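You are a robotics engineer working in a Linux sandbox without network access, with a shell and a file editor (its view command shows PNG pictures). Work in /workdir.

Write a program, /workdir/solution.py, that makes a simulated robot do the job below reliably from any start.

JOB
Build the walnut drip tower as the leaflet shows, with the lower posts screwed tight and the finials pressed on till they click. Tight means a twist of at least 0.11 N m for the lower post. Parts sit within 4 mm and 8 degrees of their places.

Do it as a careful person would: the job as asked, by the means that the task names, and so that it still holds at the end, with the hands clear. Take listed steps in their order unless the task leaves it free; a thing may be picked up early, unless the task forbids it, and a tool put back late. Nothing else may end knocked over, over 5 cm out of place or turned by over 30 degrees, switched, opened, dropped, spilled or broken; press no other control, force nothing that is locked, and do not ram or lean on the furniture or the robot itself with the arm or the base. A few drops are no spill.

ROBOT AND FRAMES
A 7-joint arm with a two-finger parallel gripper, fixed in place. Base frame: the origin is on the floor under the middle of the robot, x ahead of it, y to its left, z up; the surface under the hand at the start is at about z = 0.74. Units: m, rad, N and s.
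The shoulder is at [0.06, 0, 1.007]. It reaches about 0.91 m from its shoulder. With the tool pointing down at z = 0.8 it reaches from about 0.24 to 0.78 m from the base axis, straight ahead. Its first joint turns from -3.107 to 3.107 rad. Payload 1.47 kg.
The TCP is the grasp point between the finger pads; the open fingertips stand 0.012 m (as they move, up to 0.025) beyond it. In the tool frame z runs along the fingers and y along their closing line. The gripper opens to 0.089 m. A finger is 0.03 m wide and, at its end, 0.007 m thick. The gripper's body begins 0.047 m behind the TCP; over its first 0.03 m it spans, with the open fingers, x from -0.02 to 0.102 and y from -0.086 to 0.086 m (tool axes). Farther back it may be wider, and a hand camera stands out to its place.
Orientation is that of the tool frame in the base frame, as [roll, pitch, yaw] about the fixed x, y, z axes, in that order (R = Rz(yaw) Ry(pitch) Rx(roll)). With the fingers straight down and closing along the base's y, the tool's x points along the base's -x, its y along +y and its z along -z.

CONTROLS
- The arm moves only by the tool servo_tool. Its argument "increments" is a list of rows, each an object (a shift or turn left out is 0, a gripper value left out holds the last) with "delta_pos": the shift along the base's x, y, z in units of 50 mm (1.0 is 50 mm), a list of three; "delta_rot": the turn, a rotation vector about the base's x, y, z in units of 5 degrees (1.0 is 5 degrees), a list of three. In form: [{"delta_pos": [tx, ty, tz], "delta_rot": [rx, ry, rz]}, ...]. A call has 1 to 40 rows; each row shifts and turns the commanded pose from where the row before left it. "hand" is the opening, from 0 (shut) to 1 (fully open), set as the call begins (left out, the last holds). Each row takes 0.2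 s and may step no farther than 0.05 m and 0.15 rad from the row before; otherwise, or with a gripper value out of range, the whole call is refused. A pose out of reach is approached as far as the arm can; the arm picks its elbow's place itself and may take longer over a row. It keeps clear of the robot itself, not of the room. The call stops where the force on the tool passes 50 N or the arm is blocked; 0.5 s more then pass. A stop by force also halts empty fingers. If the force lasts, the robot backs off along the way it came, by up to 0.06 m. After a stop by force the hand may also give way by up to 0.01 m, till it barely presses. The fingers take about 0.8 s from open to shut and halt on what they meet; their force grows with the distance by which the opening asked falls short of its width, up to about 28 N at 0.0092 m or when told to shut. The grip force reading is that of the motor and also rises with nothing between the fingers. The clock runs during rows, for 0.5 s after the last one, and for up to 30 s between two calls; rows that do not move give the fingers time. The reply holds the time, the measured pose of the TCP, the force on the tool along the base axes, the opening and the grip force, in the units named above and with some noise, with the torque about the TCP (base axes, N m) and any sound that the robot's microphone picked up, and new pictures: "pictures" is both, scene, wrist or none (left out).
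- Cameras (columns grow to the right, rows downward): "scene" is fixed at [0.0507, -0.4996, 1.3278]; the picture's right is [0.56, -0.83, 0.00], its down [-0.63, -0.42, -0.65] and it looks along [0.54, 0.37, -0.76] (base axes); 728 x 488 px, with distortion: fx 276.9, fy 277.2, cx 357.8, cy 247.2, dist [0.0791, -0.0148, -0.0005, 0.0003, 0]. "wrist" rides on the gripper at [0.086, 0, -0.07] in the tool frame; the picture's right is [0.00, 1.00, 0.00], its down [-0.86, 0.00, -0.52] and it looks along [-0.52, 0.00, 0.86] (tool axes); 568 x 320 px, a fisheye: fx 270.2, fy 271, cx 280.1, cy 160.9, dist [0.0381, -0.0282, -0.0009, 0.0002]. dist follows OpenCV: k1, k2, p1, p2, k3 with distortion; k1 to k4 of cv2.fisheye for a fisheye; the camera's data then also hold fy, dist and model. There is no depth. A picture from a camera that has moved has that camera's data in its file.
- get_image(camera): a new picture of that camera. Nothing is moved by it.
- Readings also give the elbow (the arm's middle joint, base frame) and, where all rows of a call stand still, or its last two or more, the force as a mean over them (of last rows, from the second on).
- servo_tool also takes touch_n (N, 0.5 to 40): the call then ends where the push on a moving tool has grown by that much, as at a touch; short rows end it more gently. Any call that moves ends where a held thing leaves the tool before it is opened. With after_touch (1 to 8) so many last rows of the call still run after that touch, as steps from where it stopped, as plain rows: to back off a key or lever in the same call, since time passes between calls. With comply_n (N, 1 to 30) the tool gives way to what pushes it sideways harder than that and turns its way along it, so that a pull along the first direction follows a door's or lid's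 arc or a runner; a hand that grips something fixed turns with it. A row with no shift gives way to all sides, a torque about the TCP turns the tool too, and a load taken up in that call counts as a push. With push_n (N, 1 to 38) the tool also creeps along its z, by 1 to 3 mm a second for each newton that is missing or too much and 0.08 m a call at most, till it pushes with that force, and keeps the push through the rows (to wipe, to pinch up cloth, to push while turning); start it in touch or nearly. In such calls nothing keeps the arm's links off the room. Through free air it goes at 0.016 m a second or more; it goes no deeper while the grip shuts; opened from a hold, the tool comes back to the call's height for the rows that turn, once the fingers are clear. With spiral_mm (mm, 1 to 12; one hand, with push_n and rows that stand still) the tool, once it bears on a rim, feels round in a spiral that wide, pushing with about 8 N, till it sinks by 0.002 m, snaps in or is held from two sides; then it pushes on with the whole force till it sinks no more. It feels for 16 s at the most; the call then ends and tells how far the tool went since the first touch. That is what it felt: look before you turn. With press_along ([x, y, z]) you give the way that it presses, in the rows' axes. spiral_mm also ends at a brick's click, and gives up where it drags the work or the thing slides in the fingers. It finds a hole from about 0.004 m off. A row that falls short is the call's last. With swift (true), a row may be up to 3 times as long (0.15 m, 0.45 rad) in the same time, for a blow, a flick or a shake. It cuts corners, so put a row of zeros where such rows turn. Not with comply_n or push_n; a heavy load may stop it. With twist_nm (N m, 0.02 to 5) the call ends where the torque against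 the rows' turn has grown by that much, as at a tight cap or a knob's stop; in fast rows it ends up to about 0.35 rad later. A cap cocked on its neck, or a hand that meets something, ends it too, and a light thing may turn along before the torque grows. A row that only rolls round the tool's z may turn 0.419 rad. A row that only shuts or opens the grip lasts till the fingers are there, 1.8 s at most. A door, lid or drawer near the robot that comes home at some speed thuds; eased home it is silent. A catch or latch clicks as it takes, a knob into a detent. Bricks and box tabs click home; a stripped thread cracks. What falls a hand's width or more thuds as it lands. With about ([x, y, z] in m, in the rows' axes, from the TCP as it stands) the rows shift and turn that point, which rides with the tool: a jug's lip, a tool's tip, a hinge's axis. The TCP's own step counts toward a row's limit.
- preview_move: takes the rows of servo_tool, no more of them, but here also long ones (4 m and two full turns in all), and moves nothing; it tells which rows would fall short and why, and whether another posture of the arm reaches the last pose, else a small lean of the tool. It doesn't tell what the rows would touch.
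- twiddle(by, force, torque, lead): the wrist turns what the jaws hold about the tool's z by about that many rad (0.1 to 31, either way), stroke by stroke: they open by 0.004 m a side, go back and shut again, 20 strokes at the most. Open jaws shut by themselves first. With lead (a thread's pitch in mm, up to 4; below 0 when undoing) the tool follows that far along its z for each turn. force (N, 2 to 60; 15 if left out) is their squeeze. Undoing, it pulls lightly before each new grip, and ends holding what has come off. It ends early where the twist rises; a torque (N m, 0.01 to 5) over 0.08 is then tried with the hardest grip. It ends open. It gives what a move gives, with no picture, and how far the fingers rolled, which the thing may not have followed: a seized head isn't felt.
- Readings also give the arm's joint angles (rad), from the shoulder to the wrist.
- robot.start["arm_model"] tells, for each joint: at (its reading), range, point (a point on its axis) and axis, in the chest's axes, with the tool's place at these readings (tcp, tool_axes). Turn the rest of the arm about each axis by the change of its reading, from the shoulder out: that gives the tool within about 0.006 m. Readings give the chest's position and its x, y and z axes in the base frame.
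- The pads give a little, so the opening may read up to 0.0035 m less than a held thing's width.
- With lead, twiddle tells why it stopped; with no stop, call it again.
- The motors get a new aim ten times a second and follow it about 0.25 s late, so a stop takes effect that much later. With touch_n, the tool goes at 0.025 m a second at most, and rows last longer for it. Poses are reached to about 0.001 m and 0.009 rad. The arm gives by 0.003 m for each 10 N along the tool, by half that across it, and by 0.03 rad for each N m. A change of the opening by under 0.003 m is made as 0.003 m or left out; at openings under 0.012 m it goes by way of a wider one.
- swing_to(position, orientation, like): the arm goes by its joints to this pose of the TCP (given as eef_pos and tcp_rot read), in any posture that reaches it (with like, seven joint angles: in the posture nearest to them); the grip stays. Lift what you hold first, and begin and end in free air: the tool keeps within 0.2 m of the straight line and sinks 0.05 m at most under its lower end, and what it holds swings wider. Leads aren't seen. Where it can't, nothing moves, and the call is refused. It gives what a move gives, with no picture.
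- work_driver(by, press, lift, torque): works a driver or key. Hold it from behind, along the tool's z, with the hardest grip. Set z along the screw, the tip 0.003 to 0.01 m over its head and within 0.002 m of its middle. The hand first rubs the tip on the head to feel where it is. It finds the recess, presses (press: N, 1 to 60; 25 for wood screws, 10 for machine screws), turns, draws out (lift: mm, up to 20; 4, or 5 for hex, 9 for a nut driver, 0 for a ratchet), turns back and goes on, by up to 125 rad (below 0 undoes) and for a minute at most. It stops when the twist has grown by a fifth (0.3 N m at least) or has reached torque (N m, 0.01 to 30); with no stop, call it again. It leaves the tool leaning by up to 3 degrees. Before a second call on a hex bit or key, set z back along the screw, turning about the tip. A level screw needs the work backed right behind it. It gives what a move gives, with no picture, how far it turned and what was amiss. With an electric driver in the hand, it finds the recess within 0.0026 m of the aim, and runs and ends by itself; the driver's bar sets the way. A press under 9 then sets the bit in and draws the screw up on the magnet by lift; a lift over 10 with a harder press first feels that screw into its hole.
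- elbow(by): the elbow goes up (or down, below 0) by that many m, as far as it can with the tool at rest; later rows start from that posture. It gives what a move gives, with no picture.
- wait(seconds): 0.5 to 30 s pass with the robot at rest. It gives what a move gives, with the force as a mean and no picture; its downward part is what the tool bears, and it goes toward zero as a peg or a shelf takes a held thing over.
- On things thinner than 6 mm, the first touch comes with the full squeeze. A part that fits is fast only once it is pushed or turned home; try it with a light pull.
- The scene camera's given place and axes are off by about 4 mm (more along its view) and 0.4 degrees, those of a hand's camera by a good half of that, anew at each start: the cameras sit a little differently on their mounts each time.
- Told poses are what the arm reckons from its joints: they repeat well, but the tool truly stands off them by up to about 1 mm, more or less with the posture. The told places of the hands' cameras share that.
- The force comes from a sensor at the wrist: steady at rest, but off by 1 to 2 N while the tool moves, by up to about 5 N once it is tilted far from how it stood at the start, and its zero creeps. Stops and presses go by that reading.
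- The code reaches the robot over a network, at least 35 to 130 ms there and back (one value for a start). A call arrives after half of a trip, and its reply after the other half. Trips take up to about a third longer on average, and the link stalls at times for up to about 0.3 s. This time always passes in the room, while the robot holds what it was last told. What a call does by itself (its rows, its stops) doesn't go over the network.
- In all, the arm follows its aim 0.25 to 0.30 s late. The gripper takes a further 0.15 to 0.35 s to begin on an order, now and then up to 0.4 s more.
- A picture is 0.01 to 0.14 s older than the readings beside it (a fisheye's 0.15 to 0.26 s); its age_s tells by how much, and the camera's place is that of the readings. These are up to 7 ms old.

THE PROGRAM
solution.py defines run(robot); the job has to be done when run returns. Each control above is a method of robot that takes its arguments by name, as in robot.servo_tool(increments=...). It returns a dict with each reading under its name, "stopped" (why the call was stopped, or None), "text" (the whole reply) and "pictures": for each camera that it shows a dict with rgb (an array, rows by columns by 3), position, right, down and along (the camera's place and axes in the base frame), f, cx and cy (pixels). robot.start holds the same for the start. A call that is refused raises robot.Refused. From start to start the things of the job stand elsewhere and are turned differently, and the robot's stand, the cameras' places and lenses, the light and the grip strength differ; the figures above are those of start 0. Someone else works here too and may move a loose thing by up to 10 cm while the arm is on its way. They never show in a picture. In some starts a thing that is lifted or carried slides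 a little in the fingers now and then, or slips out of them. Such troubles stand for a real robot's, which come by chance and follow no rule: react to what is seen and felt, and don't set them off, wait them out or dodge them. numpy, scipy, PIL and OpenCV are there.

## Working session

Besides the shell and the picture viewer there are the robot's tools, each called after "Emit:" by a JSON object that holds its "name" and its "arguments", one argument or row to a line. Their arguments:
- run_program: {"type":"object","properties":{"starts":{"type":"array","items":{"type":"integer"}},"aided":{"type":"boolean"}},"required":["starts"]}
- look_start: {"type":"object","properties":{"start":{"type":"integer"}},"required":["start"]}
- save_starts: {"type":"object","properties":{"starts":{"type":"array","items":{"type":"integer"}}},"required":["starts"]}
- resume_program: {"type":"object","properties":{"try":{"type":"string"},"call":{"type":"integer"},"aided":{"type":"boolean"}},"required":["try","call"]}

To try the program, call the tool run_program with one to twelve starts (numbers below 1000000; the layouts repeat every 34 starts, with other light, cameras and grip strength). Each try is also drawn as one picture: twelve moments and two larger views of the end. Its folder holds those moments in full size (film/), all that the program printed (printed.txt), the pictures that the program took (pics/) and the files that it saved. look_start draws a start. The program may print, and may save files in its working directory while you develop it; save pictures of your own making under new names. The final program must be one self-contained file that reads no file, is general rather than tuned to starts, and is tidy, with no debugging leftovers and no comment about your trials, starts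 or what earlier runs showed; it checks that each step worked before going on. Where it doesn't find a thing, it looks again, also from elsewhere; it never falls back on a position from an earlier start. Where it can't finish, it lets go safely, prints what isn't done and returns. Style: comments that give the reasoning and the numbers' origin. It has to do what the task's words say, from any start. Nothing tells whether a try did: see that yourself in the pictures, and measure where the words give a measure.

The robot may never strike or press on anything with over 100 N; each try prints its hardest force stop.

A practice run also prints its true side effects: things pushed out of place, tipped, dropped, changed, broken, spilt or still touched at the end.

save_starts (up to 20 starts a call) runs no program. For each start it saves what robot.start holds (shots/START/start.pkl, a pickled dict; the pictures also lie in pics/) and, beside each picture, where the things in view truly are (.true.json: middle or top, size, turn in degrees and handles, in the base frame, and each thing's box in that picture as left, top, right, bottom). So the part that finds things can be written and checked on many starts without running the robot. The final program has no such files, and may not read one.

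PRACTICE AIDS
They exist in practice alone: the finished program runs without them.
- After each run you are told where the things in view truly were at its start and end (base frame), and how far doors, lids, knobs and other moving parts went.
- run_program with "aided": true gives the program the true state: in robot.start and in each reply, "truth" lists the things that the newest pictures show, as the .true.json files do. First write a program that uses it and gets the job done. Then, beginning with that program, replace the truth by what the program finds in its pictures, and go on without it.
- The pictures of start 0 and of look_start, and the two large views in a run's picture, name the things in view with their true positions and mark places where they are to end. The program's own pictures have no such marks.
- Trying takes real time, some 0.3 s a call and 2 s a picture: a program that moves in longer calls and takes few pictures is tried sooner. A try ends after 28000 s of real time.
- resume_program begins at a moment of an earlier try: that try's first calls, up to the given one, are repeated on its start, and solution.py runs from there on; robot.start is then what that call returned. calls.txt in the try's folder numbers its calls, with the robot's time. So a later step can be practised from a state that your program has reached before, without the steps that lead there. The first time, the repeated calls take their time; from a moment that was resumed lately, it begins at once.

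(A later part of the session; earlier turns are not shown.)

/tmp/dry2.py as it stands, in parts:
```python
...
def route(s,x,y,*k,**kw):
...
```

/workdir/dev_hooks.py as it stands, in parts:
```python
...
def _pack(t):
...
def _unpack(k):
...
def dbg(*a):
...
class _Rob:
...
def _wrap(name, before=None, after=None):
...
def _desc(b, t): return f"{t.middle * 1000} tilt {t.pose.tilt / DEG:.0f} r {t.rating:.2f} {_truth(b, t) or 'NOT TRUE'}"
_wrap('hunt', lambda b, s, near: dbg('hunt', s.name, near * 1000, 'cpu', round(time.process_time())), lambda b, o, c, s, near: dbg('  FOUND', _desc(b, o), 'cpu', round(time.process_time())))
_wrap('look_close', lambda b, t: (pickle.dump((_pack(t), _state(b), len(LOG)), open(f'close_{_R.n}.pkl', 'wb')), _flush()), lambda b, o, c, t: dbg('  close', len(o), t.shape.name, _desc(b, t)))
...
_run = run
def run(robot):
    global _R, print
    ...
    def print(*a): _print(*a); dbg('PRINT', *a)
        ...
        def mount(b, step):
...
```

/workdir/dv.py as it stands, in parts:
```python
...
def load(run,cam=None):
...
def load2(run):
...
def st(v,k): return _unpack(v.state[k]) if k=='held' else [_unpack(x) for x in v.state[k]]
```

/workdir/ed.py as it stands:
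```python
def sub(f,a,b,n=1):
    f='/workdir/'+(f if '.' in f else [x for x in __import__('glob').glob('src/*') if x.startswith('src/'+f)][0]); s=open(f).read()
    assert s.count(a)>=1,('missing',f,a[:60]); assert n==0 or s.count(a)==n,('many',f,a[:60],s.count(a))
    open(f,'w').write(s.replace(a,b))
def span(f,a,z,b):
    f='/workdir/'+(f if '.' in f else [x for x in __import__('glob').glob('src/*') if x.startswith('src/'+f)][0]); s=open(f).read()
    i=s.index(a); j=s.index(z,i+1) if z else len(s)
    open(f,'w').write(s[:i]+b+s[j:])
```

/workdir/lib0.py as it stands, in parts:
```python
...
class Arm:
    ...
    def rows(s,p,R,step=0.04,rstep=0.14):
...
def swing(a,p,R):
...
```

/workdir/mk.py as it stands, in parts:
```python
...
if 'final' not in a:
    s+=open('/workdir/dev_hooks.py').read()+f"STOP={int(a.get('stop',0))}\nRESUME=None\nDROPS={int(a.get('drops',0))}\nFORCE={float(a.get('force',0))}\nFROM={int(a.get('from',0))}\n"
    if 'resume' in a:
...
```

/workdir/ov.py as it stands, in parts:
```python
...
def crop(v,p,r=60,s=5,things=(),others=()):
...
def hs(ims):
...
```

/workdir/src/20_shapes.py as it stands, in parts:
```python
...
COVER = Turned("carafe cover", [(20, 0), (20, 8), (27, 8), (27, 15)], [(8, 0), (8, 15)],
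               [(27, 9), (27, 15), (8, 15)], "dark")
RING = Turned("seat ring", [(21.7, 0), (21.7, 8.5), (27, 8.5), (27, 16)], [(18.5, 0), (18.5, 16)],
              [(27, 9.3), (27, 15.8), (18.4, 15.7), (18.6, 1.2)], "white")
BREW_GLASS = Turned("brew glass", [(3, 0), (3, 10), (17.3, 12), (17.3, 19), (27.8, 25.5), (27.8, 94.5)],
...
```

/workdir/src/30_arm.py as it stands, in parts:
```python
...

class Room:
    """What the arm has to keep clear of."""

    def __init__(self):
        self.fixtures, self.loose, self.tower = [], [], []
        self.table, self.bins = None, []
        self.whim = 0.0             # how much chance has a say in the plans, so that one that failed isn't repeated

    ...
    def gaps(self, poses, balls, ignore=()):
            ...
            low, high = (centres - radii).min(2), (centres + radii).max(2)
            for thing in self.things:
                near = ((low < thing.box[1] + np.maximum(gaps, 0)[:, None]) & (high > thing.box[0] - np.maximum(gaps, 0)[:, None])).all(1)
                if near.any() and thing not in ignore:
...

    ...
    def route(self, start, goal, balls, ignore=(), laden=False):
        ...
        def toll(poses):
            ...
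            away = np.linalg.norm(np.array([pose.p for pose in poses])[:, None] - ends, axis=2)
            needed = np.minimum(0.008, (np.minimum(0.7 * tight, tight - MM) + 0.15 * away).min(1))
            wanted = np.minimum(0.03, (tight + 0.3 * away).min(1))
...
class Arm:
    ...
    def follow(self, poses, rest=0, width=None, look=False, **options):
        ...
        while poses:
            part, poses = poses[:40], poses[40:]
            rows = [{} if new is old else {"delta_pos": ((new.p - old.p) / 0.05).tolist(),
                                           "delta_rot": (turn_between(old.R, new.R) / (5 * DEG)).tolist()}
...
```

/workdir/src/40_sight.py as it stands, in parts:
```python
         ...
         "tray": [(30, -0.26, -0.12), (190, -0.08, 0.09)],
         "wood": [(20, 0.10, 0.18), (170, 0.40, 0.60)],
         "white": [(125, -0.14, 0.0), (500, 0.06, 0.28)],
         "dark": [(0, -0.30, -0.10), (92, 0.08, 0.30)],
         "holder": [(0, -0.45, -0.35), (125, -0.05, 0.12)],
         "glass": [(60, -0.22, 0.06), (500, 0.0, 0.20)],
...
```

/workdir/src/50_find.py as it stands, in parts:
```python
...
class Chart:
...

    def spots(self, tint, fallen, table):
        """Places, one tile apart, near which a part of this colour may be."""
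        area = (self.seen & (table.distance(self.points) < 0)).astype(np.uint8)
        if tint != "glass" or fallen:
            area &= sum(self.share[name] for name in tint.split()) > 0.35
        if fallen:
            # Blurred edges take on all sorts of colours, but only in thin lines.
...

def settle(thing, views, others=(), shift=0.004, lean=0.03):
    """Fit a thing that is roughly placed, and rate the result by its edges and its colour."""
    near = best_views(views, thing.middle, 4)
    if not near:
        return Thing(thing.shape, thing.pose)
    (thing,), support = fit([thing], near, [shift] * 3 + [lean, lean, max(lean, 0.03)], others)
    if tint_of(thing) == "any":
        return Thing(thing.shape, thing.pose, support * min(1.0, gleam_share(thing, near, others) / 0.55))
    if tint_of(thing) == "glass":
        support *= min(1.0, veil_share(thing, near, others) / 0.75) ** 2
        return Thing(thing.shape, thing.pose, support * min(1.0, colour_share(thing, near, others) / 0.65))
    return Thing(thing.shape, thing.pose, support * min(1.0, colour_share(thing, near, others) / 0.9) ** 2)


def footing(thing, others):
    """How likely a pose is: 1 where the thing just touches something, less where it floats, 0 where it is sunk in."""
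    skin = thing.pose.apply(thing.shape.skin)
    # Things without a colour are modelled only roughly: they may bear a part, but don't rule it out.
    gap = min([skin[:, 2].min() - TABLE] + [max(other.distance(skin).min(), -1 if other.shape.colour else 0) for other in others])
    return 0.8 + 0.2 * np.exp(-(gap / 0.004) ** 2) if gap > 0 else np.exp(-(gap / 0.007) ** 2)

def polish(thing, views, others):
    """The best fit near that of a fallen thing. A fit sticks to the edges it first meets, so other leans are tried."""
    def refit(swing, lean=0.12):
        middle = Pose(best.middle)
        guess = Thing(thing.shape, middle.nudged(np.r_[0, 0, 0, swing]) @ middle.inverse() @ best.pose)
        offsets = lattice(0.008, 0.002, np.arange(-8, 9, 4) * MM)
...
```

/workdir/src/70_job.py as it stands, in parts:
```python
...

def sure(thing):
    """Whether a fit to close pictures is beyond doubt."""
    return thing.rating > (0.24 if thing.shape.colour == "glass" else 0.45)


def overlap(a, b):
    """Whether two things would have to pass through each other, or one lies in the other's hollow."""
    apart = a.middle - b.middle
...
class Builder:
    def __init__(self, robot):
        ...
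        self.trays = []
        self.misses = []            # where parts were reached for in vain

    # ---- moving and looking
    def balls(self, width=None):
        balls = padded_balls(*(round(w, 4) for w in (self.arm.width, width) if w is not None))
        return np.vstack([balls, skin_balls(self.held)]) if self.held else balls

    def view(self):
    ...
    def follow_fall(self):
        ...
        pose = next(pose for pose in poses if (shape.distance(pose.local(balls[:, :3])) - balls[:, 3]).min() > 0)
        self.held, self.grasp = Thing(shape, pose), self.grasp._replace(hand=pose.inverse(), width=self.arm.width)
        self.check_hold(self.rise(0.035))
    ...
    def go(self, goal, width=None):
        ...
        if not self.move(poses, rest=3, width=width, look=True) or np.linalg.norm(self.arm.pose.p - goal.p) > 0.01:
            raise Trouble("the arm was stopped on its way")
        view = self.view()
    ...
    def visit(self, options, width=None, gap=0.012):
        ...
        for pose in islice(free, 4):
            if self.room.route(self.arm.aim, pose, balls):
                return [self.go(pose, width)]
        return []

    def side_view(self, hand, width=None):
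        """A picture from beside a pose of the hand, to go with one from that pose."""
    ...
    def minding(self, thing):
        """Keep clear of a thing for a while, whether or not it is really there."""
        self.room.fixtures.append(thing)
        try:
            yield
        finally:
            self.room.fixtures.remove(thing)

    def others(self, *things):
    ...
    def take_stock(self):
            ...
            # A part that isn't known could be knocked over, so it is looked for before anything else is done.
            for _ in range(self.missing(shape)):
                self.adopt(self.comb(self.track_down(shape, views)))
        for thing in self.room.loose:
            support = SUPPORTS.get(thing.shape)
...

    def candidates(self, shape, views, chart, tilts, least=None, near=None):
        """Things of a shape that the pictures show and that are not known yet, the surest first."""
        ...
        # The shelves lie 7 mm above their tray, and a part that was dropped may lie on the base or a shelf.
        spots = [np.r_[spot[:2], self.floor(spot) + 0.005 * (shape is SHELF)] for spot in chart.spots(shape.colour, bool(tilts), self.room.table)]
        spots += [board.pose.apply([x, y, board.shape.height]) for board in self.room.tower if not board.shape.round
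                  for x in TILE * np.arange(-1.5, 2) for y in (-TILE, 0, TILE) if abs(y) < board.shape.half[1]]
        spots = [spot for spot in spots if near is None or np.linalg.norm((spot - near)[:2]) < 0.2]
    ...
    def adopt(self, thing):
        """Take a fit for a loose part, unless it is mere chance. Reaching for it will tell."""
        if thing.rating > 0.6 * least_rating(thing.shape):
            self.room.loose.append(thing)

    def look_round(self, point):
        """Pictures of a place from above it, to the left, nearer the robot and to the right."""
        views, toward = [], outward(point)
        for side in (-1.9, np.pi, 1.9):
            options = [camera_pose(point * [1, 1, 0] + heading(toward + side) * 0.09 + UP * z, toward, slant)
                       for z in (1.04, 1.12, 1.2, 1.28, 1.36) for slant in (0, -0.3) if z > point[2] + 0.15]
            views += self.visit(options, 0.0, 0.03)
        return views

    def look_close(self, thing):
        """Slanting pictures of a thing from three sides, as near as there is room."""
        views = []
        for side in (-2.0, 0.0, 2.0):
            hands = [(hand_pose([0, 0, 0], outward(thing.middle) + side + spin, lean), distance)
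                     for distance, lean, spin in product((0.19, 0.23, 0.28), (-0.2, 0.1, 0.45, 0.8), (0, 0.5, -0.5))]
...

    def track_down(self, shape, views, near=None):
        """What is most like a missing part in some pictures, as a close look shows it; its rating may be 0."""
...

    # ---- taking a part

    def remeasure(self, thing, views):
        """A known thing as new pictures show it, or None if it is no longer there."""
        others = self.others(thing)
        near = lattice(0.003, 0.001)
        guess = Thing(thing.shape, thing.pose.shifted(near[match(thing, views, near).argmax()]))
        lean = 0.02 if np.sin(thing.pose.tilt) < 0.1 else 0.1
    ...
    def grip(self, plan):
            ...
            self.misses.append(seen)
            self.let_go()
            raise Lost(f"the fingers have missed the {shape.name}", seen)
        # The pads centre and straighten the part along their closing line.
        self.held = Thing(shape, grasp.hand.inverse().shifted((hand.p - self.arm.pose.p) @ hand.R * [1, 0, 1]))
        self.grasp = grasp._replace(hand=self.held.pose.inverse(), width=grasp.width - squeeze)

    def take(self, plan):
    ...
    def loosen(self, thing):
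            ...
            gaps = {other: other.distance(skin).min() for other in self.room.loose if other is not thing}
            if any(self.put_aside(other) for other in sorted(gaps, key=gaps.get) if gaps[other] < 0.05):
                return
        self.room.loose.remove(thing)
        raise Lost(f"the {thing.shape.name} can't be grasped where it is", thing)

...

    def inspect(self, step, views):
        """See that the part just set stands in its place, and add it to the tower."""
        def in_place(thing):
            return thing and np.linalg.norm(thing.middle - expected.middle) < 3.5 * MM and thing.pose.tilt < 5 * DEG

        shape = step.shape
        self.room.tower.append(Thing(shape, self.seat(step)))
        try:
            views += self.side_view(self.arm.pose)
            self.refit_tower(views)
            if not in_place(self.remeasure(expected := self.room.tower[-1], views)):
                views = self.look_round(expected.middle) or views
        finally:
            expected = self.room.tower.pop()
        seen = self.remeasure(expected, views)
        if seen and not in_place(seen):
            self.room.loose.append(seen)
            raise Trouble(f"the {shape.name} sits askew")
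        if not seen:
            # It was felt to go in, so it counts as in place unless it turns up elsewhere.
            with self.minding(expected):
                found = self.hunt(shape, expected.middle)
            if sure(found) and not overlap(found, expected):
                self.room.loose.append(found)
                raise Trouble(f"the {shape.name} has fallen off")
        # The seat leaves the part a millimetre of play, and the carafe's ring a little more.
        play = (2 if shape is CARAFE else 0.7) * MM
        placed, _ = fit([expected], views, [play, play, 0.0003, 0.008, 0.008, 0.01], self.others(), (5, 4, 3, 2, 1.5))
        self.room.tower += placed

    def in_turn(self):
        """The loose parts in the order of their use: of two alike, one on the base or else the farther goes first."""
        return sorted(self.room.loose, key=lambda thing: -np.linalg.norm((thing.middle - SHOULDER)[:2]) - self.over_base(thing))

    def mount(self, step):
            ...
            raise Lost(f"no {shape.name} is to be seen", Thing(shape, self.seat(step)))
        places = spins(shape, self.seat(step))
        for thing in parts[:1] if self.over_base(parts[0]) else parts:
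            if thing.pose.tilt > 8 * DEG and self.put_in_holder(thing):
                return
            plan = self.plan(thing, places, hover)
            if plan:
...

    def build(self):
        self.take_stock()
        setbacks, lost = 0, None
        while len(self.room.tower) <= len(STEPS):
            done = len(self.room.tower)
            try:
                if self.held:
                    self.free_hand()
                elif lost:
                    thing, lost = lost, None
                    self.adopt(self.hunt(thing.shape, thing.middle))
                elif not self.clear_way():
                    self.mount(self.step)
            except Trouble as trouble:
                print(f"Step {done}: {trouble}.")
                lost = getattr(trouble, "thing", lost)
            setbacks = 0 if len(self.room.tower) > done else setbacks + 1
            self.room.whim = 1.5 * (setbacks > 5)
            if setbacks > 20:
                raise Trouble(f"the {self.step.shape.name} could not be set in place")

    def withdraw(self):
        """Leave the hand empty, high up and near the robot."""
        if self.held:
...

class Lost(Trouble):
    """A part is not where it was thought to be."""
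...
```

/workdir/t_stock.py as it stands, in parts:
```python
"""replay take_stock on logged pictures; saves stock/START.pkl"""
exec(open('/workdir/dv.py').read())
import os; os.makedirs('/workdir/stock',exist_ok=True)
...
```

```bash
cd /workdir; export OMP_NUM_THREADS=1; cat > /tmp/a.py <<'E'
exec(open('/workdir/dv.py').read())
import re,collections
O=pickle.load(open('runs/024_start0/prev.pkl','rb'))
print(collections.Counter(re.sub(r'[-\d.]+','#',o[2])[:150] for o in O).most_common(6))
B=hand_balls(0); rows=[]
for c,ps,t in O:
    m=re.search(r'rows? (\d+)',t); bad='short' in t and 'no row' not in t.lower() and m
    k=int(m.group(1))-1 if bad else len(ps)-1
    P=Pose(*ps[k]); C=P.apply(B[:,:3]); q=postures([P]).angles[0]
    rad=np.hypot(C[:,0]-.06,C[:,1])-B[:,3]
    rows.append((bool(bad),rad.min()*1000,C[rad.argmin(),2]*1000,C[:,0].min()*1000,*q[[1,3,4,5]],t[:0]+('body' if 'body' in t else 'other')))
for r in sorted([r for r in rows if r[0]],key=lambda r:-r[1])[:25]: print(np.array(r[1:-1]),r[-1])
ok=np.array([r[1:-1] for r in rows if not r[0]]); print(len(ok),np.percentile(ok[:,0],[0,1,5,20]))
E
python3 /tmp/a.py
```

```text
[('every row is in reach', 400)]
400 [ 73.32 109.74 127.18 159.57]
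```

```bash
cd /workdir; export OMP_NUM_THREADS=1; grep -l "robot's body" runs/0[12]*/trace.txt; grep -B6 -A3 "^\[33 163\].*robot's body" runs/0[12]*/trace.txt -h | cut -c1-170; grep -h "stopped on its way" -B2 runs/023_start36/trace.txt | cut -c1-220 | head; grep -v "servo_tool\|elbow" runs/023_start41/trace.txt | grep -v "refit\|grounded\|grip \|twiddle" | sed -n '/FORCED DROP seat/,/placed seat/p' | cut -c1-150
cat > t_close.py <<'E'
# gather close-view cases (true and false) from runs
exec(open('/workdir/ov.py').read())
import os
OUT=[]
for run in sys.argv[1:]:
    L=pickle.load(open(f'/workdir/runs/{run}/log.pkl','rb')); seen=[]
    for f in sorted(glob.glob(f'runs/{run}/close_*.pkl'),key=lambda f:int(f.split('_')[-1][:-4])):
        k,s,n=pickle.load(open(f,'rb')); t=_unpack(k)
        ls=[l for l in L[n:n+3] if 'look_close' in l['tag'] and l['n']<=int(f.split('_')[-1][:-4])+8]
        if len(ls)<2 or sum(o.shape is t.shape and np.linalg.norm(o.middle-t.middle)<.02 for o in seen)>=1: continue
        seen.append(t)
        key={'lid':'tower lid','carafe':'drip carafe'}.get(t.shape.name,t.shape.name)
        e=min([np.linalg.norm(u['centre']-t.middle) for l in ls for u in l['truth'] or [] if key in u['name']]+[1])
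        OUT.append(dict(run=run,f=f,k=k,s=s,ls=[{a:l[a] for a in ('pic','jpg','p','R','w')} for l in ls],e=e))
pickle.dump(OUT,open('/tmp/close.pkl','wb')); print(len(OUT),sum(o['e']<.015 for o in OUT))
E
python3 t_close.py $(cd runs; ls -d 023_*)
```

```text
runs/018_start11/trace.txt
runs/023_start36/trace.txt
[26 143]     elbow
[26 143]   remeasure drip valve 1 [0.2 0.6 1.6] tilt 178.4 r 0.61 z 789.8
[26 143]   remeasure drip valve 1 [-0.   0.   0.1] tilt 178.6 r 0.61 z 789.9
[26 143]   grounded [0. 0. 0.] err [-0.4  0.7  1.7] truetilt 180
[30 149]     grip 0.0 -> 35.6 28.1 [ 0.3 -0.2 -1. ]
[31 151]   hold [-0.1 -0.3  0. ] [ 0.  -0.2  0. ] support 0.6 w 0.0356 err [-0.4  0.2  1.6] truetilt 180
[33 163]     servo_tool 938.5 [ 0.1 -0.1 -1.6] out of reach, approached as far as the arm can: row 5 (row 5: the arm would meet the robot's body
[33 163]   hold [-0.3  0.5  0.1] [0.  0.1 0. ] support 0.5 w 0.0356 err [-1.1  1.1  0.3] truetilt 79
[35 167]     servo_tool 935.3 [ 0.  -0.3 -0.3] heard: thud
[35 167]     grip 47.0 -> 47.3 0.0 [ 0.1 -0.2 -0.7]
[130 690]   hold [-0.8  0.7  0.2] [ 0.  -0.2 -0.1] support 0.33 w 0.0807 err [ 1.5 -1.2  0.2] truetilt 95
[130 690]   set down at tilt 90
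[131 699] PRINT Step 3: the arm was stopped on its way.
[131 699]   set down at tilt 90
[132 702] PRINT Step 3: the arm was stopped on its way.
--
[417 1811]   remeasure seat ring 3 None
[419 1856]     servo_tool 888.9 [1.  0.1 0.5] out of reach, approached as far as the arm can: row 20 (row 20: the arm would meet the robot's body
[419 1856] PRINT Step 6: the arm was stopped on its way.
[241 1033]   FORCED DROP seat ring row 1 of 12 foot [ 451.8 -358.8  800.1]
[243 1036] PRINT Step 6: the seat ring has slipped out of the fingers.
[243 1036] hunt seat ring [ 469.3 -324.1  835.7] cpu 630
[246 1042]   remeasure shelf 3 [ 0.5 -0.5 -1.8] tilt 0.9 r 0.73 z 752.9
[246 1042]   remeasure seat ring 3 [ 0.1 -1.1 -0.6] tilt 0.6 r 0.70 z 748.3
[246 1042]   remeasure seat ring 3 None
[250 1085]   close 3 seat ring [ 459.2 -318.7  774.7] tilt 90 r 0.46 err [1.2 0.3 1.7] truetilt 90
[250 1085]   tracked seat ring [ 459.3 -317.9  773.5] tilt 90 r 0.48 err [1.3 1.1 0.5] truetilt 90
[250 1085]   FOUND [ 459.3 -317.9  773.5] tilt 90 r 0.48 err [1.3 1.1 0.5] truetilt 90 cpu 664
[250 1085] ==== step 6 seat ring cpu 665 q3 0.684
[250 1085] plan seat ring pick [-37.5  -0.5  -0.1] cost 0.0 0.02 at [ 386.3 -307.8  756.8] tilt 1
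[252 1097]   remeasure seat ring 2 [ 1.4 -1.6 -1. ] tilt 0.4 r 0.74 z 747.8
[252 1097]   remeasure seat ring 1 [ 0.1 -0.1  0.2] tilt 0.7 r 0.75 z 748.1
[257 1104]   hold [ 0.7 -0.9 -0.2] [-0.1 -0.6 -0. ] support 0.66 w 0.0155 err [1.6 0.2 0.7] truetilt 1
[258 1108]   hold [ 1.3 -0.7 -0. ] [-0.1 -0.4 -0.1] support 0.63 w 0.0155 err [1.5 0.1 0.3] truetilt 1
[264 1116]   inserted [-0.1  0.1  0.8] [0.1 0.6 0.8] [-17.1   0.2   0. ]
[267 1121]   remeasure seat ring 2 [ 0.2 -0.1  0.8] tilt 0.6 r 0.64 z 883.1
[267 1121]   remeasure seat ring 2 [ 0.2 -0.1  0.8] tilt 0.6 r 0.64 z 883.1
[267 1121] placed seat ring [0.3 0.2 0.6] tilt 0.4 err [2.4 0.4 0.9] truetilt 0
51 20
```

```bash
cd /workdir; export OMP_NUM_THREADS=1; cat > /tmp/a.py <<'E'
exec(open('/workdir/ov.py').read())
O=pickle.load(open('/tmp/close.pkl','rb')); ims=[]
for i,o in enumerate(O):
    cam=Camera(); cam.fix=o['s']['fix']; cam.gain=o['s']['gain']
    V=[View(cam,dict(l['pic'],rgb=cv2.imdecode(l['jpg'],1)),Pose(l['p'],l['R']),l['w']) for l in o['ls']]
    others=[_unpack(x) for key in ('fixtures','loose','tower') for x in o['s'][key]]
    t=polish(_unpack(o['k']),V,others); o['t']=_pack(t)
    _,sup=fit([t],V,[.0005]*3+[.005]*3,others)
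    im=crop(V[1],t.middle,60,1); im2=crop(V[1],t.middle,60,1,[t],others) if 0 else im
    im=im.copy(); cv2.putText(im,f"{i} {t.shape.name[:6]} {'T' if o['e']<.015 else ''}",(1,10),0,.38,(0,255,255)); cv2.putText(im,f"{t.rating:.2f} s{sup:.2f} {t.pose.tilt/DEG:.0f}",(1,116),0,.38,(0,255,255)); ims.append(im)
pickle.dump(O,open('/tmp/close.pkl','wb'))
cv2.imwrite('v/a.png',vs([hs(ims[k:k+11]) for k in range(0,len(ims),11)]))
E
time python3 /tmp/a.py
```

```text
real	1m5.767s
user	1m5.011s
sys	0m0.848s
```

View /workdir/v/a.png

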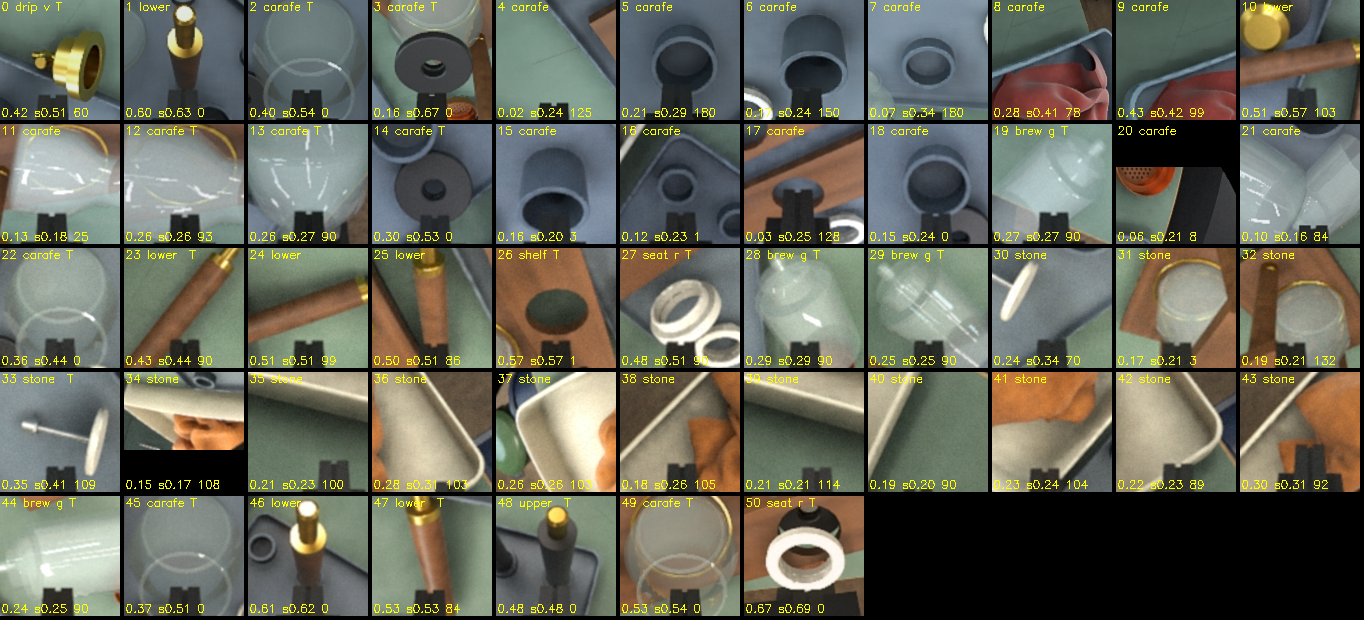

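```bash
cd /workdir; export OMP_NUM_THREADS=1; cat > /tmp/a.py <<'E'
exec(open('/workdir/ov.py').read())
O=pickle.load(open('/tmp/close.pkl','rb')); ims=[]
o=O[33]; cam=Camera(); cam.fix=o['s']['fix']; cam.gain=o['s']['gain']
V=[View(cam,dict(l['pic'],rgb=cv2.imdecode(l['jpg'],1)),Pose(l['p'],l['R']),l['w']) for l in o['ls']]
t=_unpack(o['t'])
ims.append(side(V[1],t.pose.p,.03,-.006,.066,.00014,axis=t.pose.axis))
from scipy.optimize import minimize
cam2,W=load2('023_start41')
A=[v for v in W if v.n in(396,397,398,403,404)]; Bv=[v for v in W if v.n in(351,352)]; C=[v for v in W if v.n==357]
up=[x for x in st(Bv[0],'loose') if x.shape is FILTER][0]; held=st(C[0],'held') ; held=Thing(FILTER,C[0].hand@held.pose)
def mk(x):
    r0,r1,h1,rs,hk,rk,hk2,rt,ht,rm,hm=x
    return Turned("stone filter", [(r0, 0), (r1, h1), (rs, h1), (rs, hk), (rk, hk), (rk, hk2), (rt, ht)], [], [(r0,0),(r1, h1), (rk,hk),(rk, hk2), (rt, ht)], "white stone")
def score(sh):
    return [fit([Thing(sh,p.pose)],v,[.001]*3+[.02]*3,(),(3,2,1.5,1.2))[1] for p,v in ((t,A),(up,Bv),(held,C))]
print(score(FILTER))
x=np.array([23.2,24,4.5,1.8,47,5.5,57,4.5,58.5,0,0]); best=score(mk(x)); print(best)
for it in range(3):
    for k in range(9):
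        for d in ((.6,-.6),(.4,-.4),(.2,-.2))[it]:
            while True:
                y=x.copy(); y[k]+=d*(2 if k in(4,6,8) else 1)
                if y[6]>=y[8]: break
                s=score(mk(y))
                if np.dot(s,[2,1,1])>np.dot(best,[2,1,1])+.002: x,best=y,s
                else: break
print(x,best)
cv2.imwrite('v/a.png',hs(ims))
E
time python3 /tmp/a.py
```

```text
[np.float64(0.4173663103327355), np.float64(0.6466518060539441), np.float64(0.6399920223889101)]
[np.float64(0.41712964252413454), np.float64(0.5867821173667904), np.float64(0.5080298897336104)]
[22.8 24.2  4.3  2.4 46.2  6.1 57.   4.3 58.5  0.   0. ] [np.float64(0.42150922772138405), np.float64(0.6681593773412398), np.float64(0.6303507405397146)]
real	0m15.588s
user	0m13.405s
sys	0m2.126s
```

View /workdir/v/a.png

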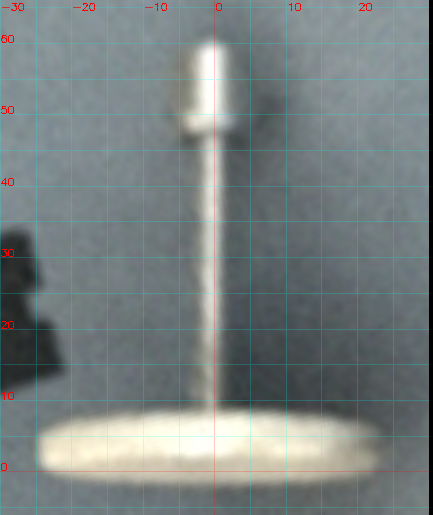

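```bash
cd /workdir; cat > /tmp/e.py <<'E'
from ed import *
# colours
sub('40','''         "holder": [''','''         "sheen": [(60, -0.09, 0.06), (150, 0.02, 0.15)],
         "holder": [''')
sub('40','(170, 0.40, 0.60)','(170, 0.42, 0.72)')
sub('20','''[(27, 9), (27, 15), (8, 15)], "dark")''','''[(27, 9), (27, 15), (8, 15)], "dark sheen")''')
sub('20','''(18.6, 1.2)], "white")''','''(18.6, 1.2)], "white stone")''')
span('50','def settle(','def footing(','''def settle(thing, views, others=(), shift=0.004, lean=0.03):
    """Fit a thing that is roughly placed, and rate the result by its edges and its look."""
    near = best_views(views, thing.middle, 4)
    if not near:
        return Thing(thing.shape, thing.pose)
    (thing,), support = fit([thing], near, [shift] * 3 + [lean, lean, max(lean, 0.03)], others)
    colour = 1.0 if tint_of(thing) == "any" else colour_share(thing, near, others)
    if tint_of(thing) == "any":
        chance, look = 0.34, min(1.0, gleam_share(thing, near, others) / 0.55)
    elif tint_of(thing) == "glass":
        chance, look = 0.17, min(1.0, veil_share(thing, near, others) / 0.75) ** 2 * min(1.0, colour / 0.65)
    else:
        chance, look = 0.28, min(1.0, colour / 0.9) ** 2
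    # Shade and glare spoil the look, but from close by, edges that fit far better than by chance are proof enough.
    if np.mean([np.linalg.norm(view.told.p - thing.middle) for view in near]) < 0.27:
        look = max(look, np.clip((support - chance) / 0.12, 0, 1) * min(1.0, colour / 0.35) ** 2)
    return Thing(thing.shape, thing.pose, support * look)


''')
sub('50','''    def refit(swing, lean=0.12):
        middle = Pose(best.middle)
''','''    def refit(swing, lean=0.12):
        middle = Pose(best.pose.apply(np.median(thing.shape.core[:, 2]) * UP))
''')
sub('50','''    def spots(self, tint, fallen, table):
        """Places, one tile apart, near which a part of this colour may be."""
        area = (self.seen & (table.distance(self.points) < 0)).astype(np.uint8)
        if tint != "glass" or fallen:
            area &= sum(self.share[name] for name in tint.split()) > 0.35
''','''    def spots(self, tint, fallen, table, share):
        """Places, one tile apart, near which at least this share of the pictures shows a part's colour."""
        area = (self.seen & (table.distance(self.points) < 0)).astype(np.uint8)
        if tint != "glass" or fallen:
            area &= sum(self.share[name] for name in tint.split()) >= share
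''')
# arm
sub('30','''            part, poses = poses[:40], poses[40:]
''','''            # A call has 40 rows at most; where another follows, two of them let the arm catch up.
            part, poses = (poses, []) if len(poses) <= 40 else (poses[:38] + poses[37:38] * 2, poses[38:])
''')
sub('30','''        self.fixtures, self.loose, self.tower = [], [], []
''','''        self.fixtures, self.loose, self.tower = [], [], []
        self.doubtful = []          # what the arm keeps clear of, though it may not be there
''')
sub('30','for thing in self.things:\n','for thing in self.things + self.doubtful:\n')
sub('30','''            needed = np.minimum(0.008''','''            # At the very edge of the postures that are planned with, the arm may stand just beyond it.
            gaps[(gaps == -1) & (away[:, 0] < 0.04) & (tight[0] == -0.004)] = 0.008
            needed = np.minimum(0.008''')
# job
span('70','def sure(','def overlap(','''def sure(thing):
    """Whether a fit to close pictures is beyond doubt; the thin, shiny parts show fewer edges than the others."""
    thin = thing.shape in (LOWER_POST, UPPER_POST, FILTER, VALVE)
    return thing.rating > (0.23 if thing.shape.colour == "glass" else 0.38 if thin else 0.45)


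''')
sub('70','''        self.misses = []            # where parts were reached for in vain
''','''        self.lost = []              # the parts that have to be looked for, where they were last
        self.misses = []            # where parts were reached for in vain
''')
sub('70','''        return np.vstack([balls, skin_balls(self.held)]) if self.held else balls
''','''        if not self.held:
            return balls
        # A part that is barely held may swing.
        return np.vstack([balls, skin_balls(self.held) + [0, 0, 0, 0.02 * np.isinf(self.grasp.cost)]])
''')
sub('70','''self.grasp._replace(hand=pose.inverse(), width=self.arm.width)''','''self.grasp._replace(hand=pose.inverse(), width=self.arm.width, cost=np.inf)''')
sub('70','''            if self.room.route(self.arm.aim, pose, balls):
                return [self.go(pose, width)]
        return []
''','''            if self.room.route(self.arm.aim, pose, balls):
                with suppress(Stopped):
                    return [self.go(pose, width)]
        return []
''')
sub('70','''            raise Trouble("the arm was stopped on its way")''','''            raise Stopped("the arm was stopped on its way")''')
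sub('30','''class Room:
''','''class Stopped(Trouble):
    """The arm did not get where it was sent."""


class Lost(Trouble):
    """A part is not where it was thought to be."""

    def __init__(self, message, thing):
        super().__init__(message)
        self.thing = thing


class Room:
''')
span('70','class Lost(Trouble):','def run(robot)','')
sub('70','''        self.room.fixtures.append(thing)
        try:
            yield
        finally:
            self.room.fixtures.remove(thing)
''','''        self.room.doubtful.append(thing)
        try:
            yield
        finally:
            self.room.doubtful.remove(thing)
''')
sub('70','''    def candidates(self, shape, views, chart, tilts, least=None, near=None):''','''    def candidates(self, shape, views, chart, tilts, least=None, near=None, share=0.35):''')
sub('70','''        spots = [np.r_[spot[:2], self.floor(spot) + 0.005 * (shape is SHELF)] for spot in chart.spots(shape.colour, bool(tilts), self.room.table)]
''','''        spots = [np.r_[spot[:2], self.floor(spot) + 0.005 * (shape is SHELF)]
                 for spot in chart.spots(shape.colour, bool(tilts), self.room.table, share)]
''')
sub('70','''            for _ in range(self.missing(shape)):
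                self.adopt(self.comb(self.track_down(shape, views)))
''','''            for _ in range(self.missing(shape)):
                self.adopt(self.comb(self.track_down(shape, views)))
''')
span('70','    def look_round(','    def look_close(','''    def look_round(self, point):
        """Pictures of a place from above it, to the left, nearer the robot and to the right."""
        views, toward = [], outward(point)
        # The hand is on the robot's side of the camera, and needs room there.
        middle = SHOULDER + heading(toward) * np.clip(np.linalg.norm((point - SHOULDER)[:2]), 0.42, 0.75)
        for side in (-1.9, np.pi, 1.9):
            eye = (middle + heading(toward + side) * 0.09) * [1, 1, 0]
            back = np.clip(np.arctan2((eye - point) @ heading(toward), 0.3), 0, LENS_TILT)
            options = [camera_pose(eye + UP * z, toward, back + slant)
                       for z in (1.04, 1.12, 1.2, 1.28, 1.36) for slant in (0, -0.3) if z > point[2] + 0.15]
            views += self.visit(options, 0.0, 0.03)
        return views

''')
span('70','    def track_down(','    # ---- taking a part','''    def track_down(self, shape, views, last=None):
        """What is most like a missing part in some pictures, as a close look shows it; its rating may be 0.

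        With last, the part as it was last known, only its surroundings are searched.
        """
        def tempered(thing, factor=1.0):
            misses = sum(old.shape is shape and np.linalg.norm(old.middle - thing.middle) < 0.015 for old in self.misses)
            return Thing(shape, thing.pose, thing.rating * factor * 0.8 ** misses)

        chart, near = Chart(views), last and last.middle
        # Seen from several sides, a standing part covers no one place of the table in all pictures.
        found = self.candidates(shape, views, chart, (), near=near, share=0.15)
        found += self.candidates(shape, views, chart, RESTING_TILTS[shape], near=near)
        found += filter(None, [self.remeasure(Thing(shape, self.seat(self.step)), views)] * (self.step.shape is shape))
        found = sorted(map(tempered, found), key=lambda thing: -thing.rating)
        found[1:1] = [last] if last in self.room.doubtful else []
        checked = [Thing(shape, Pose([0, 0, 0]))]
        while found and len(checked) <= 3 and not sure(checked[-1]):
            alike = [thing for thing in found if overlap(thing, found[0])]
            found = [thing for thing in found if thing not in alike]
            close = self.look_close(alike[0])
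            fits = [polish(thing, close + views * (len(close) < 2), self.others()) for thing in alike]
            checked.append(tempered(max(fits, key=lambda thing: thing.rating), 1.0 if len(close) > 1 else 0.7))
        return max(checked, key=lambda thing: thing.rating)

    def hunt(self, last):
        """Look for a part that isn't where it was: round that place, and then all over the table."""
        views = self.look_round(last.middle)
        for thing in list(self.room.loose):
            # A part that fell may have hit others.
            if (np.linalg.norm((thing.middle - last.middle)[:2]) < 0.16 and not self.lost[1:]
                    and best_views(views, thing.middle, 1) and not self.remeasure(thing, views)):
                self.room.loose.remove(thing)
                self.room.doubtful.append(thing)
        self.lost += [thing for thing in self.room.doubtful if thing not in self.lost and thing is not last]
        return self.comb(self.track_down(last.shape, views, last))

    def recover(self):
        """Look for the first of the lost parts. True if it was found."""
        last = self.lost[0]
        found = self.hunt(last)
        self.lost.remove(last)
        if last in self.room.doubtful:
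            self.room.doubtful.remove(last)
        return self.adopt(found)

    def comb(self, found):
        """Unless what was found is beyond doubt, see whether new pictures of the whole table show something better."""
        if sure(found):
            return found
        return max(found, self.track_down(found.shape, self.survey(CHANCE.uniform(3, 12))), key=lambda thing: thing.rating)

''')
sub('70','''        if thing.rating > 0.6 * least_rating(thing.shape):
            self.room.loose.append(thing)
''','''        if thing.rating > 0.8 * least_rating(thing.shape):
            self.room.loose.append(thing)
        return thing in self.room.loose
''')
sub('70','''        others = self.others(thing)
        near = lattice(0.003, 0.001)
''','''        if not views:
            return None
        others = self.others(thing)
        near = lattice(0.003, 0.001)
''')
sub('70','''        self.let_go()
        self.room.loose.append(Thing(shape, place))
        if place.tilt > 8 * DEG:
            self.rise(0.04)
            raise Lost(f"the {shape.name} was laid down to be taken anew", self.room.loose.pop())
''','''        seen = self.remeasure(Thing(shape, place), [self.let_go()])
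        if place.tilt > 8 * DEG or not seen:
            self.rise(0.04)
            raise Lost(f"the {shape.name} was laid down to be taken anew", Thing(shape, place))
        self.room.loose.append(seen)
''')
sub('70','''            if any(self.put_aside(other) for other in sorted(gaps, key=gaps.get) if gaps[other] < 0.05):
                return
''','''            if any(self.put_aside(other) for other in sorted(gaps, key=gaps.get) if gaps[other] < 0.05):
                return
            self.misses.append(thing)
''')
span('70','    def inspect(','    def in_turn(','''    def inspect(self, step, views):
        """See that the part just set stands in its place, and add it to the tower."""
        shape = step.shape
        self.room.tower.append(Thing(shape, self.seat(step)))
        try:
            views += self.side_view(self.arm.pose)
            self.refit_tower(views)
            if not self.in_place(self.remeasure(expected := self.room.tower[-1], views), step):
                views = self.look_round(expected.middle) or views
        finally:
            expected = self.room.tower.pop()
        seen = self.remeasure(expected, views)
        if seen and not self.in_place(seen, step):
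            self.room.loose.append(seen)
            raise Trouble(f"the {shape.name} sits askew")
        if not seen:
            # It was felt to go in, so it counts as in place unless it turns up elsewhere.
            with self.minding(expected):
                found = self.hunt(expected)
            if sure(found) and not self.in_place(found, step):
                self.room.loose.append(found)
                raise Trouble(f"the {shape.name} is not in its place")
        # The seat leaves the part a millimetre of play, and the carafe's ring a little more.
        play = (2 if shape is CARAFE else 0.7) * MM
        placed, _ = fit([expected], views, [play, play, 0.0003, 0.008, 0.008, 0.01], self.others(), (5, 4, 3, 2, 1.5))
        self.room.tower += placed

    def in_place(self, thing, step):
        """Whether a part is seen well within the 4 mm and 8 degrees that are allowed."""
        seat = Thing(step.shape, self.seat(step))
        return thing and np.linalg.norm(thing.middle - seat.middle) < 3.5 * MM and thing.pose.tilt < 5 * DEG

''')
sub('70','''        places = spins(shape, self.seat(step))
        for thing in parts[:1] if self.over_base(parts[0]) else parts:
            if thing.pose.tilt > 8 * DEG and self.put_in_holder(thing):
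                return
''','''        if shape not in (LOWER_POST, FINIAL) and self.in_place(parts[0], step):
            self.room.loose.remove(parts[0])
            with self.minding(parts[0]):
                views = self.look_round(parts[0].middle)
            return self.inspect(step, views or [self.rise(0.01)])
        places = spins(shape, self.seat(step))
        for thing in parts[:1] if self.over_base(parts[0]) else parts:
            # A glass that is picked up lying swings in the fingers, which hardly shows; so it is stood up first.
            if thing.pose.tilt > 8 * DEG and (self.put_in_holder(thing) or shape is CARAFE and self.put_aside(thing)):
                return
''')
span('70','    def build(self):','    def withdraw(','''    def build(self):
        self.take_stock()
        setbacks = 0
        while len(self.room.tower) <= len(STEPS):
            done = len(self.room.tower)
            try:
                if self.held:
                    self.free_hand()
                elif self.lost:
                    # A few searches of the whole table are enough.
                    setbacks += 5 * (not self.recover())
                elif not self.clear_way():
                    self.mount(self.step)
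            except Trouble as trouble:
                print(f"Step {done}: {trouble}.")
                if isinstance(trouble, Lost):
                    self.lost.append(trouble.thing)
            setbacks = 0 if len(self.room.tower) > done else setbacks + 1
            self.room.whim = 1.5 * (setbacks > 5)
            if setbacks > 24:
                raise Trouble(f"the {self.step.shape.name} could not be set in place")

''')
E
python3 /tmp/e.py && python3 - <<'E'
s=open('/workdir/dev_hooks.py').read()
s=s.replace("""_wrap('hunt', lambda b, s, near: dbg('hunt', s.name, near * 1000, 'cpu', round(time.process_time())), lambda b, o, c, s, near: dbg(""","""_wrap('hunt', lambda b, l: dbg('hunt', l.shape.name, l.middle * 1000, 'cpu', round(time.process_time())), lambda b, o, c, l: dbg(""")
open('/workdir/dev_hooks.py','w').write(s)
E
cat t_stock.py; cat mk.py; ls stock | head -50 | tr '\n' ' '
```

```text
"""replay take_stock on logged pictures; saves stock/START.pkl"""
exec(open('/workdir/dv.py').read())
import os; os.makedirs('/workdir/stock',exist_ok=True)
class FB(Builder):
    def __init__(s,cam): s.room,s.camera,s.held,s.trays,s.holders=Room(),cam,None,[],[]
class Dummy:
    def __getattr__(s,k): return lambda *a,**k: None
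for run in sys.argv[1:]:
    cam,V=load2(run); T=[]; start=int(run.split('start')[1])
    for v in V[:16]:
        for t in v.truth or []:
            if not any(u['name']==t['name'] and np.linalg.norm(np.subtract(u['centre'],t['centre']))<.01 for u in T): T.append(t)
    S=[v for v in V if 'survey<take_stock' in v.tag]; C=[v for v in V if 'calibrate' in v.tag]; t0=time.time()
    b=FB(cam); b.arm=Dummy(); b.arm.pose=S[0].hand; b.robot=Dummy(); b.robot.start={'pictures':{'scene':json.load(open(f'/workdir/runs/{run}/pics/000_scene.json'))}}
    b.survey=lambda *a,**k: S; cam.fix=np.zeros(6); cam.gain=np.ones(3,'f')
    b.visit=lambda *a: [C.pop(0)] if C else []; b.misses=[]; b.look_close=lambda t: []
    b.take_stock()
    pickle.dump(_state(b),open(f'/workdir/stock/{start}.pkl','wb'))
    def lab(th):
        d=[np.linalg.norm(th.middle-t['centre']) for t in T if NAMES.get(t['name'],FINIAL if 'finial' in t['name'] else 0) is th.shape]
        return '' if not d or min(d)<.006 or (th.shape in (LOWER_POST,FINIAL) and len(d)<2) else f'!{min(d)*1000:.0f}'
    print(run,round(time.time()-t0),'s',(b.room.table.shape.half[:2]*2000).round(),[round(float(t.rating),2) for t in b.room.fixtures if t.shape in HOLDERS],len(b.trays),len(b.room.loose))
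    print('   ',' '.join(f"{t.shape.name[:7]} {t.rating:.2f}{lab(t)}"+(f" T{t.pose.tilt/DEG:.0f}" if t.pose.tilt>.06 else '') for t in b.room.loose))
"""python3 mk.py [final] [stop=N] [resume=RUN:CALL]"""
import sys,glob,pickle,base64
a=dict((x.split('=')+[1])[:2] for x in sys.argv[1:])
s=''.join(open(f).read() for f in sorted(glob.glob('/workdir/src/*.py')))
if 'final' not in a:
    s+=open('/workdir/dev_hooks.py').read()+f"STOP={int(a.get('stop',0))}\nRESUME=None\nDROPS={int(a.get('drops',0))}\nFORCE={float(a.get('force',0))}\nFROM={int(a.get('from',0))}\n"
    if 'resume' in a:
        run,call=a['resume'].split(':')
        s+=f"import base64\nRESUME=({run!r},{call},pickle.loads(base64.b64decode({base64.b64encode(open(f'/workdir/runs/{run}/state_{call}.pkl','rb').read())!r})))\n"
compile(s,'solution.py','exec'); open('/workdir/solution.py','w').write(s)
0.pkl 1.pkl 10.pkl 11.pkl 12.pkl 13.pkl 14.pkl 15.pkl 16.pkl 17.pkl 18.pkl 19.pkl 2.pkl 20.pkl 21.pkl 24.pkl 26.pkl 28.pkl 3.pkl 30.pkl 32.pkl 4.pkl 5.pkl 6.pkl 7.pkl 8.pkl 9.pkl 
```

```bash
cd /workdir; export OMP_NUM_THREADS=1; cat > /tmp/e.py <<'E'
from ed import *
sub('70','''        for thing in list(self.room.loose):
            # A part that fell may have hit others.
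            if (np.linalg.norm((thing.middle - last.middle)[:2]) < 0.16 and not self.lost[1:]
                    and best_views(views, thing.middle, 1) and not self.remeasure(thing, views)):
                self.room.loose.remove(thing)
                self.room.doubtful.append(thing)
        self.lost += [thing for thing in self.room.doubtful if thing not in self.lost and thing is not last]
''','''        # A part that fell may have hit others.
        for thing in self.room.loose * (bool(views) and last not in self.room.doubtful):
            if (np.linalg.norm((thing.middle - last.middle)[:2]) < 0.16 and best_views(views, thing.middle, 1)
                    and not self.remeasure(thing, views)):
                self.room.loose.remove(thing)
                self.room.doubtful.append(thing)
                self.lost.append(thing)
''')
E
python3 /tmp/e.py; python3 mk.py; (python3 t_stock.py 023_start53 023_start34 > /tmp/o1 2>&1 &  python3 t_stock.py 023_start58 023_start41 > /tmp/o2 2>&1; wait); cat /tmp/o1 /tmp/o2
```

```text
023_start53 191 s [ 510. 1302.] [0.0, 0.0, 0.53] 2 18
    shelf 0.72 shelf 0.71 seat ri 0.70 seat ri 0.68 lid 0.57 carafe  0.67 shower  0.56 stone f 0.51 lower p 0.50 lower p 0.46 upper p 0.52 upper p 0.48 drip va 0.51 finial 0.57 finial 0.34 water g 0.43 carafe 0.39 brew gl 0.16 T90
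023_start34 119 s [ 511. 1312.] [0.0, 0.0, 0.66] 2 18
    shelf 0.83 shelf 0.81 seat ri 0.75 seat ri 0.75 lid 0.67 carafe  0.76 shower  0.67 stone f 0.66 lower p 0.66 lower p 0.60 upper p 0.68 upper p 0.66 finial 0.63 finial 0.45 brew gl 0.62 carafe 0.56 water g 0.56 drip va 0.28 T62
023_start58 60 s [ 510. 1311.] [0.0, 0.0, 0.0] 2 18
    shelf 0.82 shelf 0.77 seat ri 0.78 seat ri 0.75 lid 0.65 carafe  0.74 shower  0.69 stone f 0.62 lower p 0.64 lower p 0.52 upper p 0.62 upper p 0.58 drip va 0.72 finial 0.62 finial 0.54 brew gl 0.57 water g 0.51 carafe 0.48
023_start41 143 s [ 513. 1314.] [0.0, 0.0, 0.0] 2 18
    shelf 0.70 shelf 0.69 seat ri 0.69 seat ri 0.67 lid 0.47 carafe  0.62 shower  0.56 stone f 0.56 lower p 0.48 lower p 0.43 upper p 0.50 upper p 0.49 drip va 0.54 finial 0.50 finial 0.38 brew gl 0.41 water g 0.36 carafe 0.24
```

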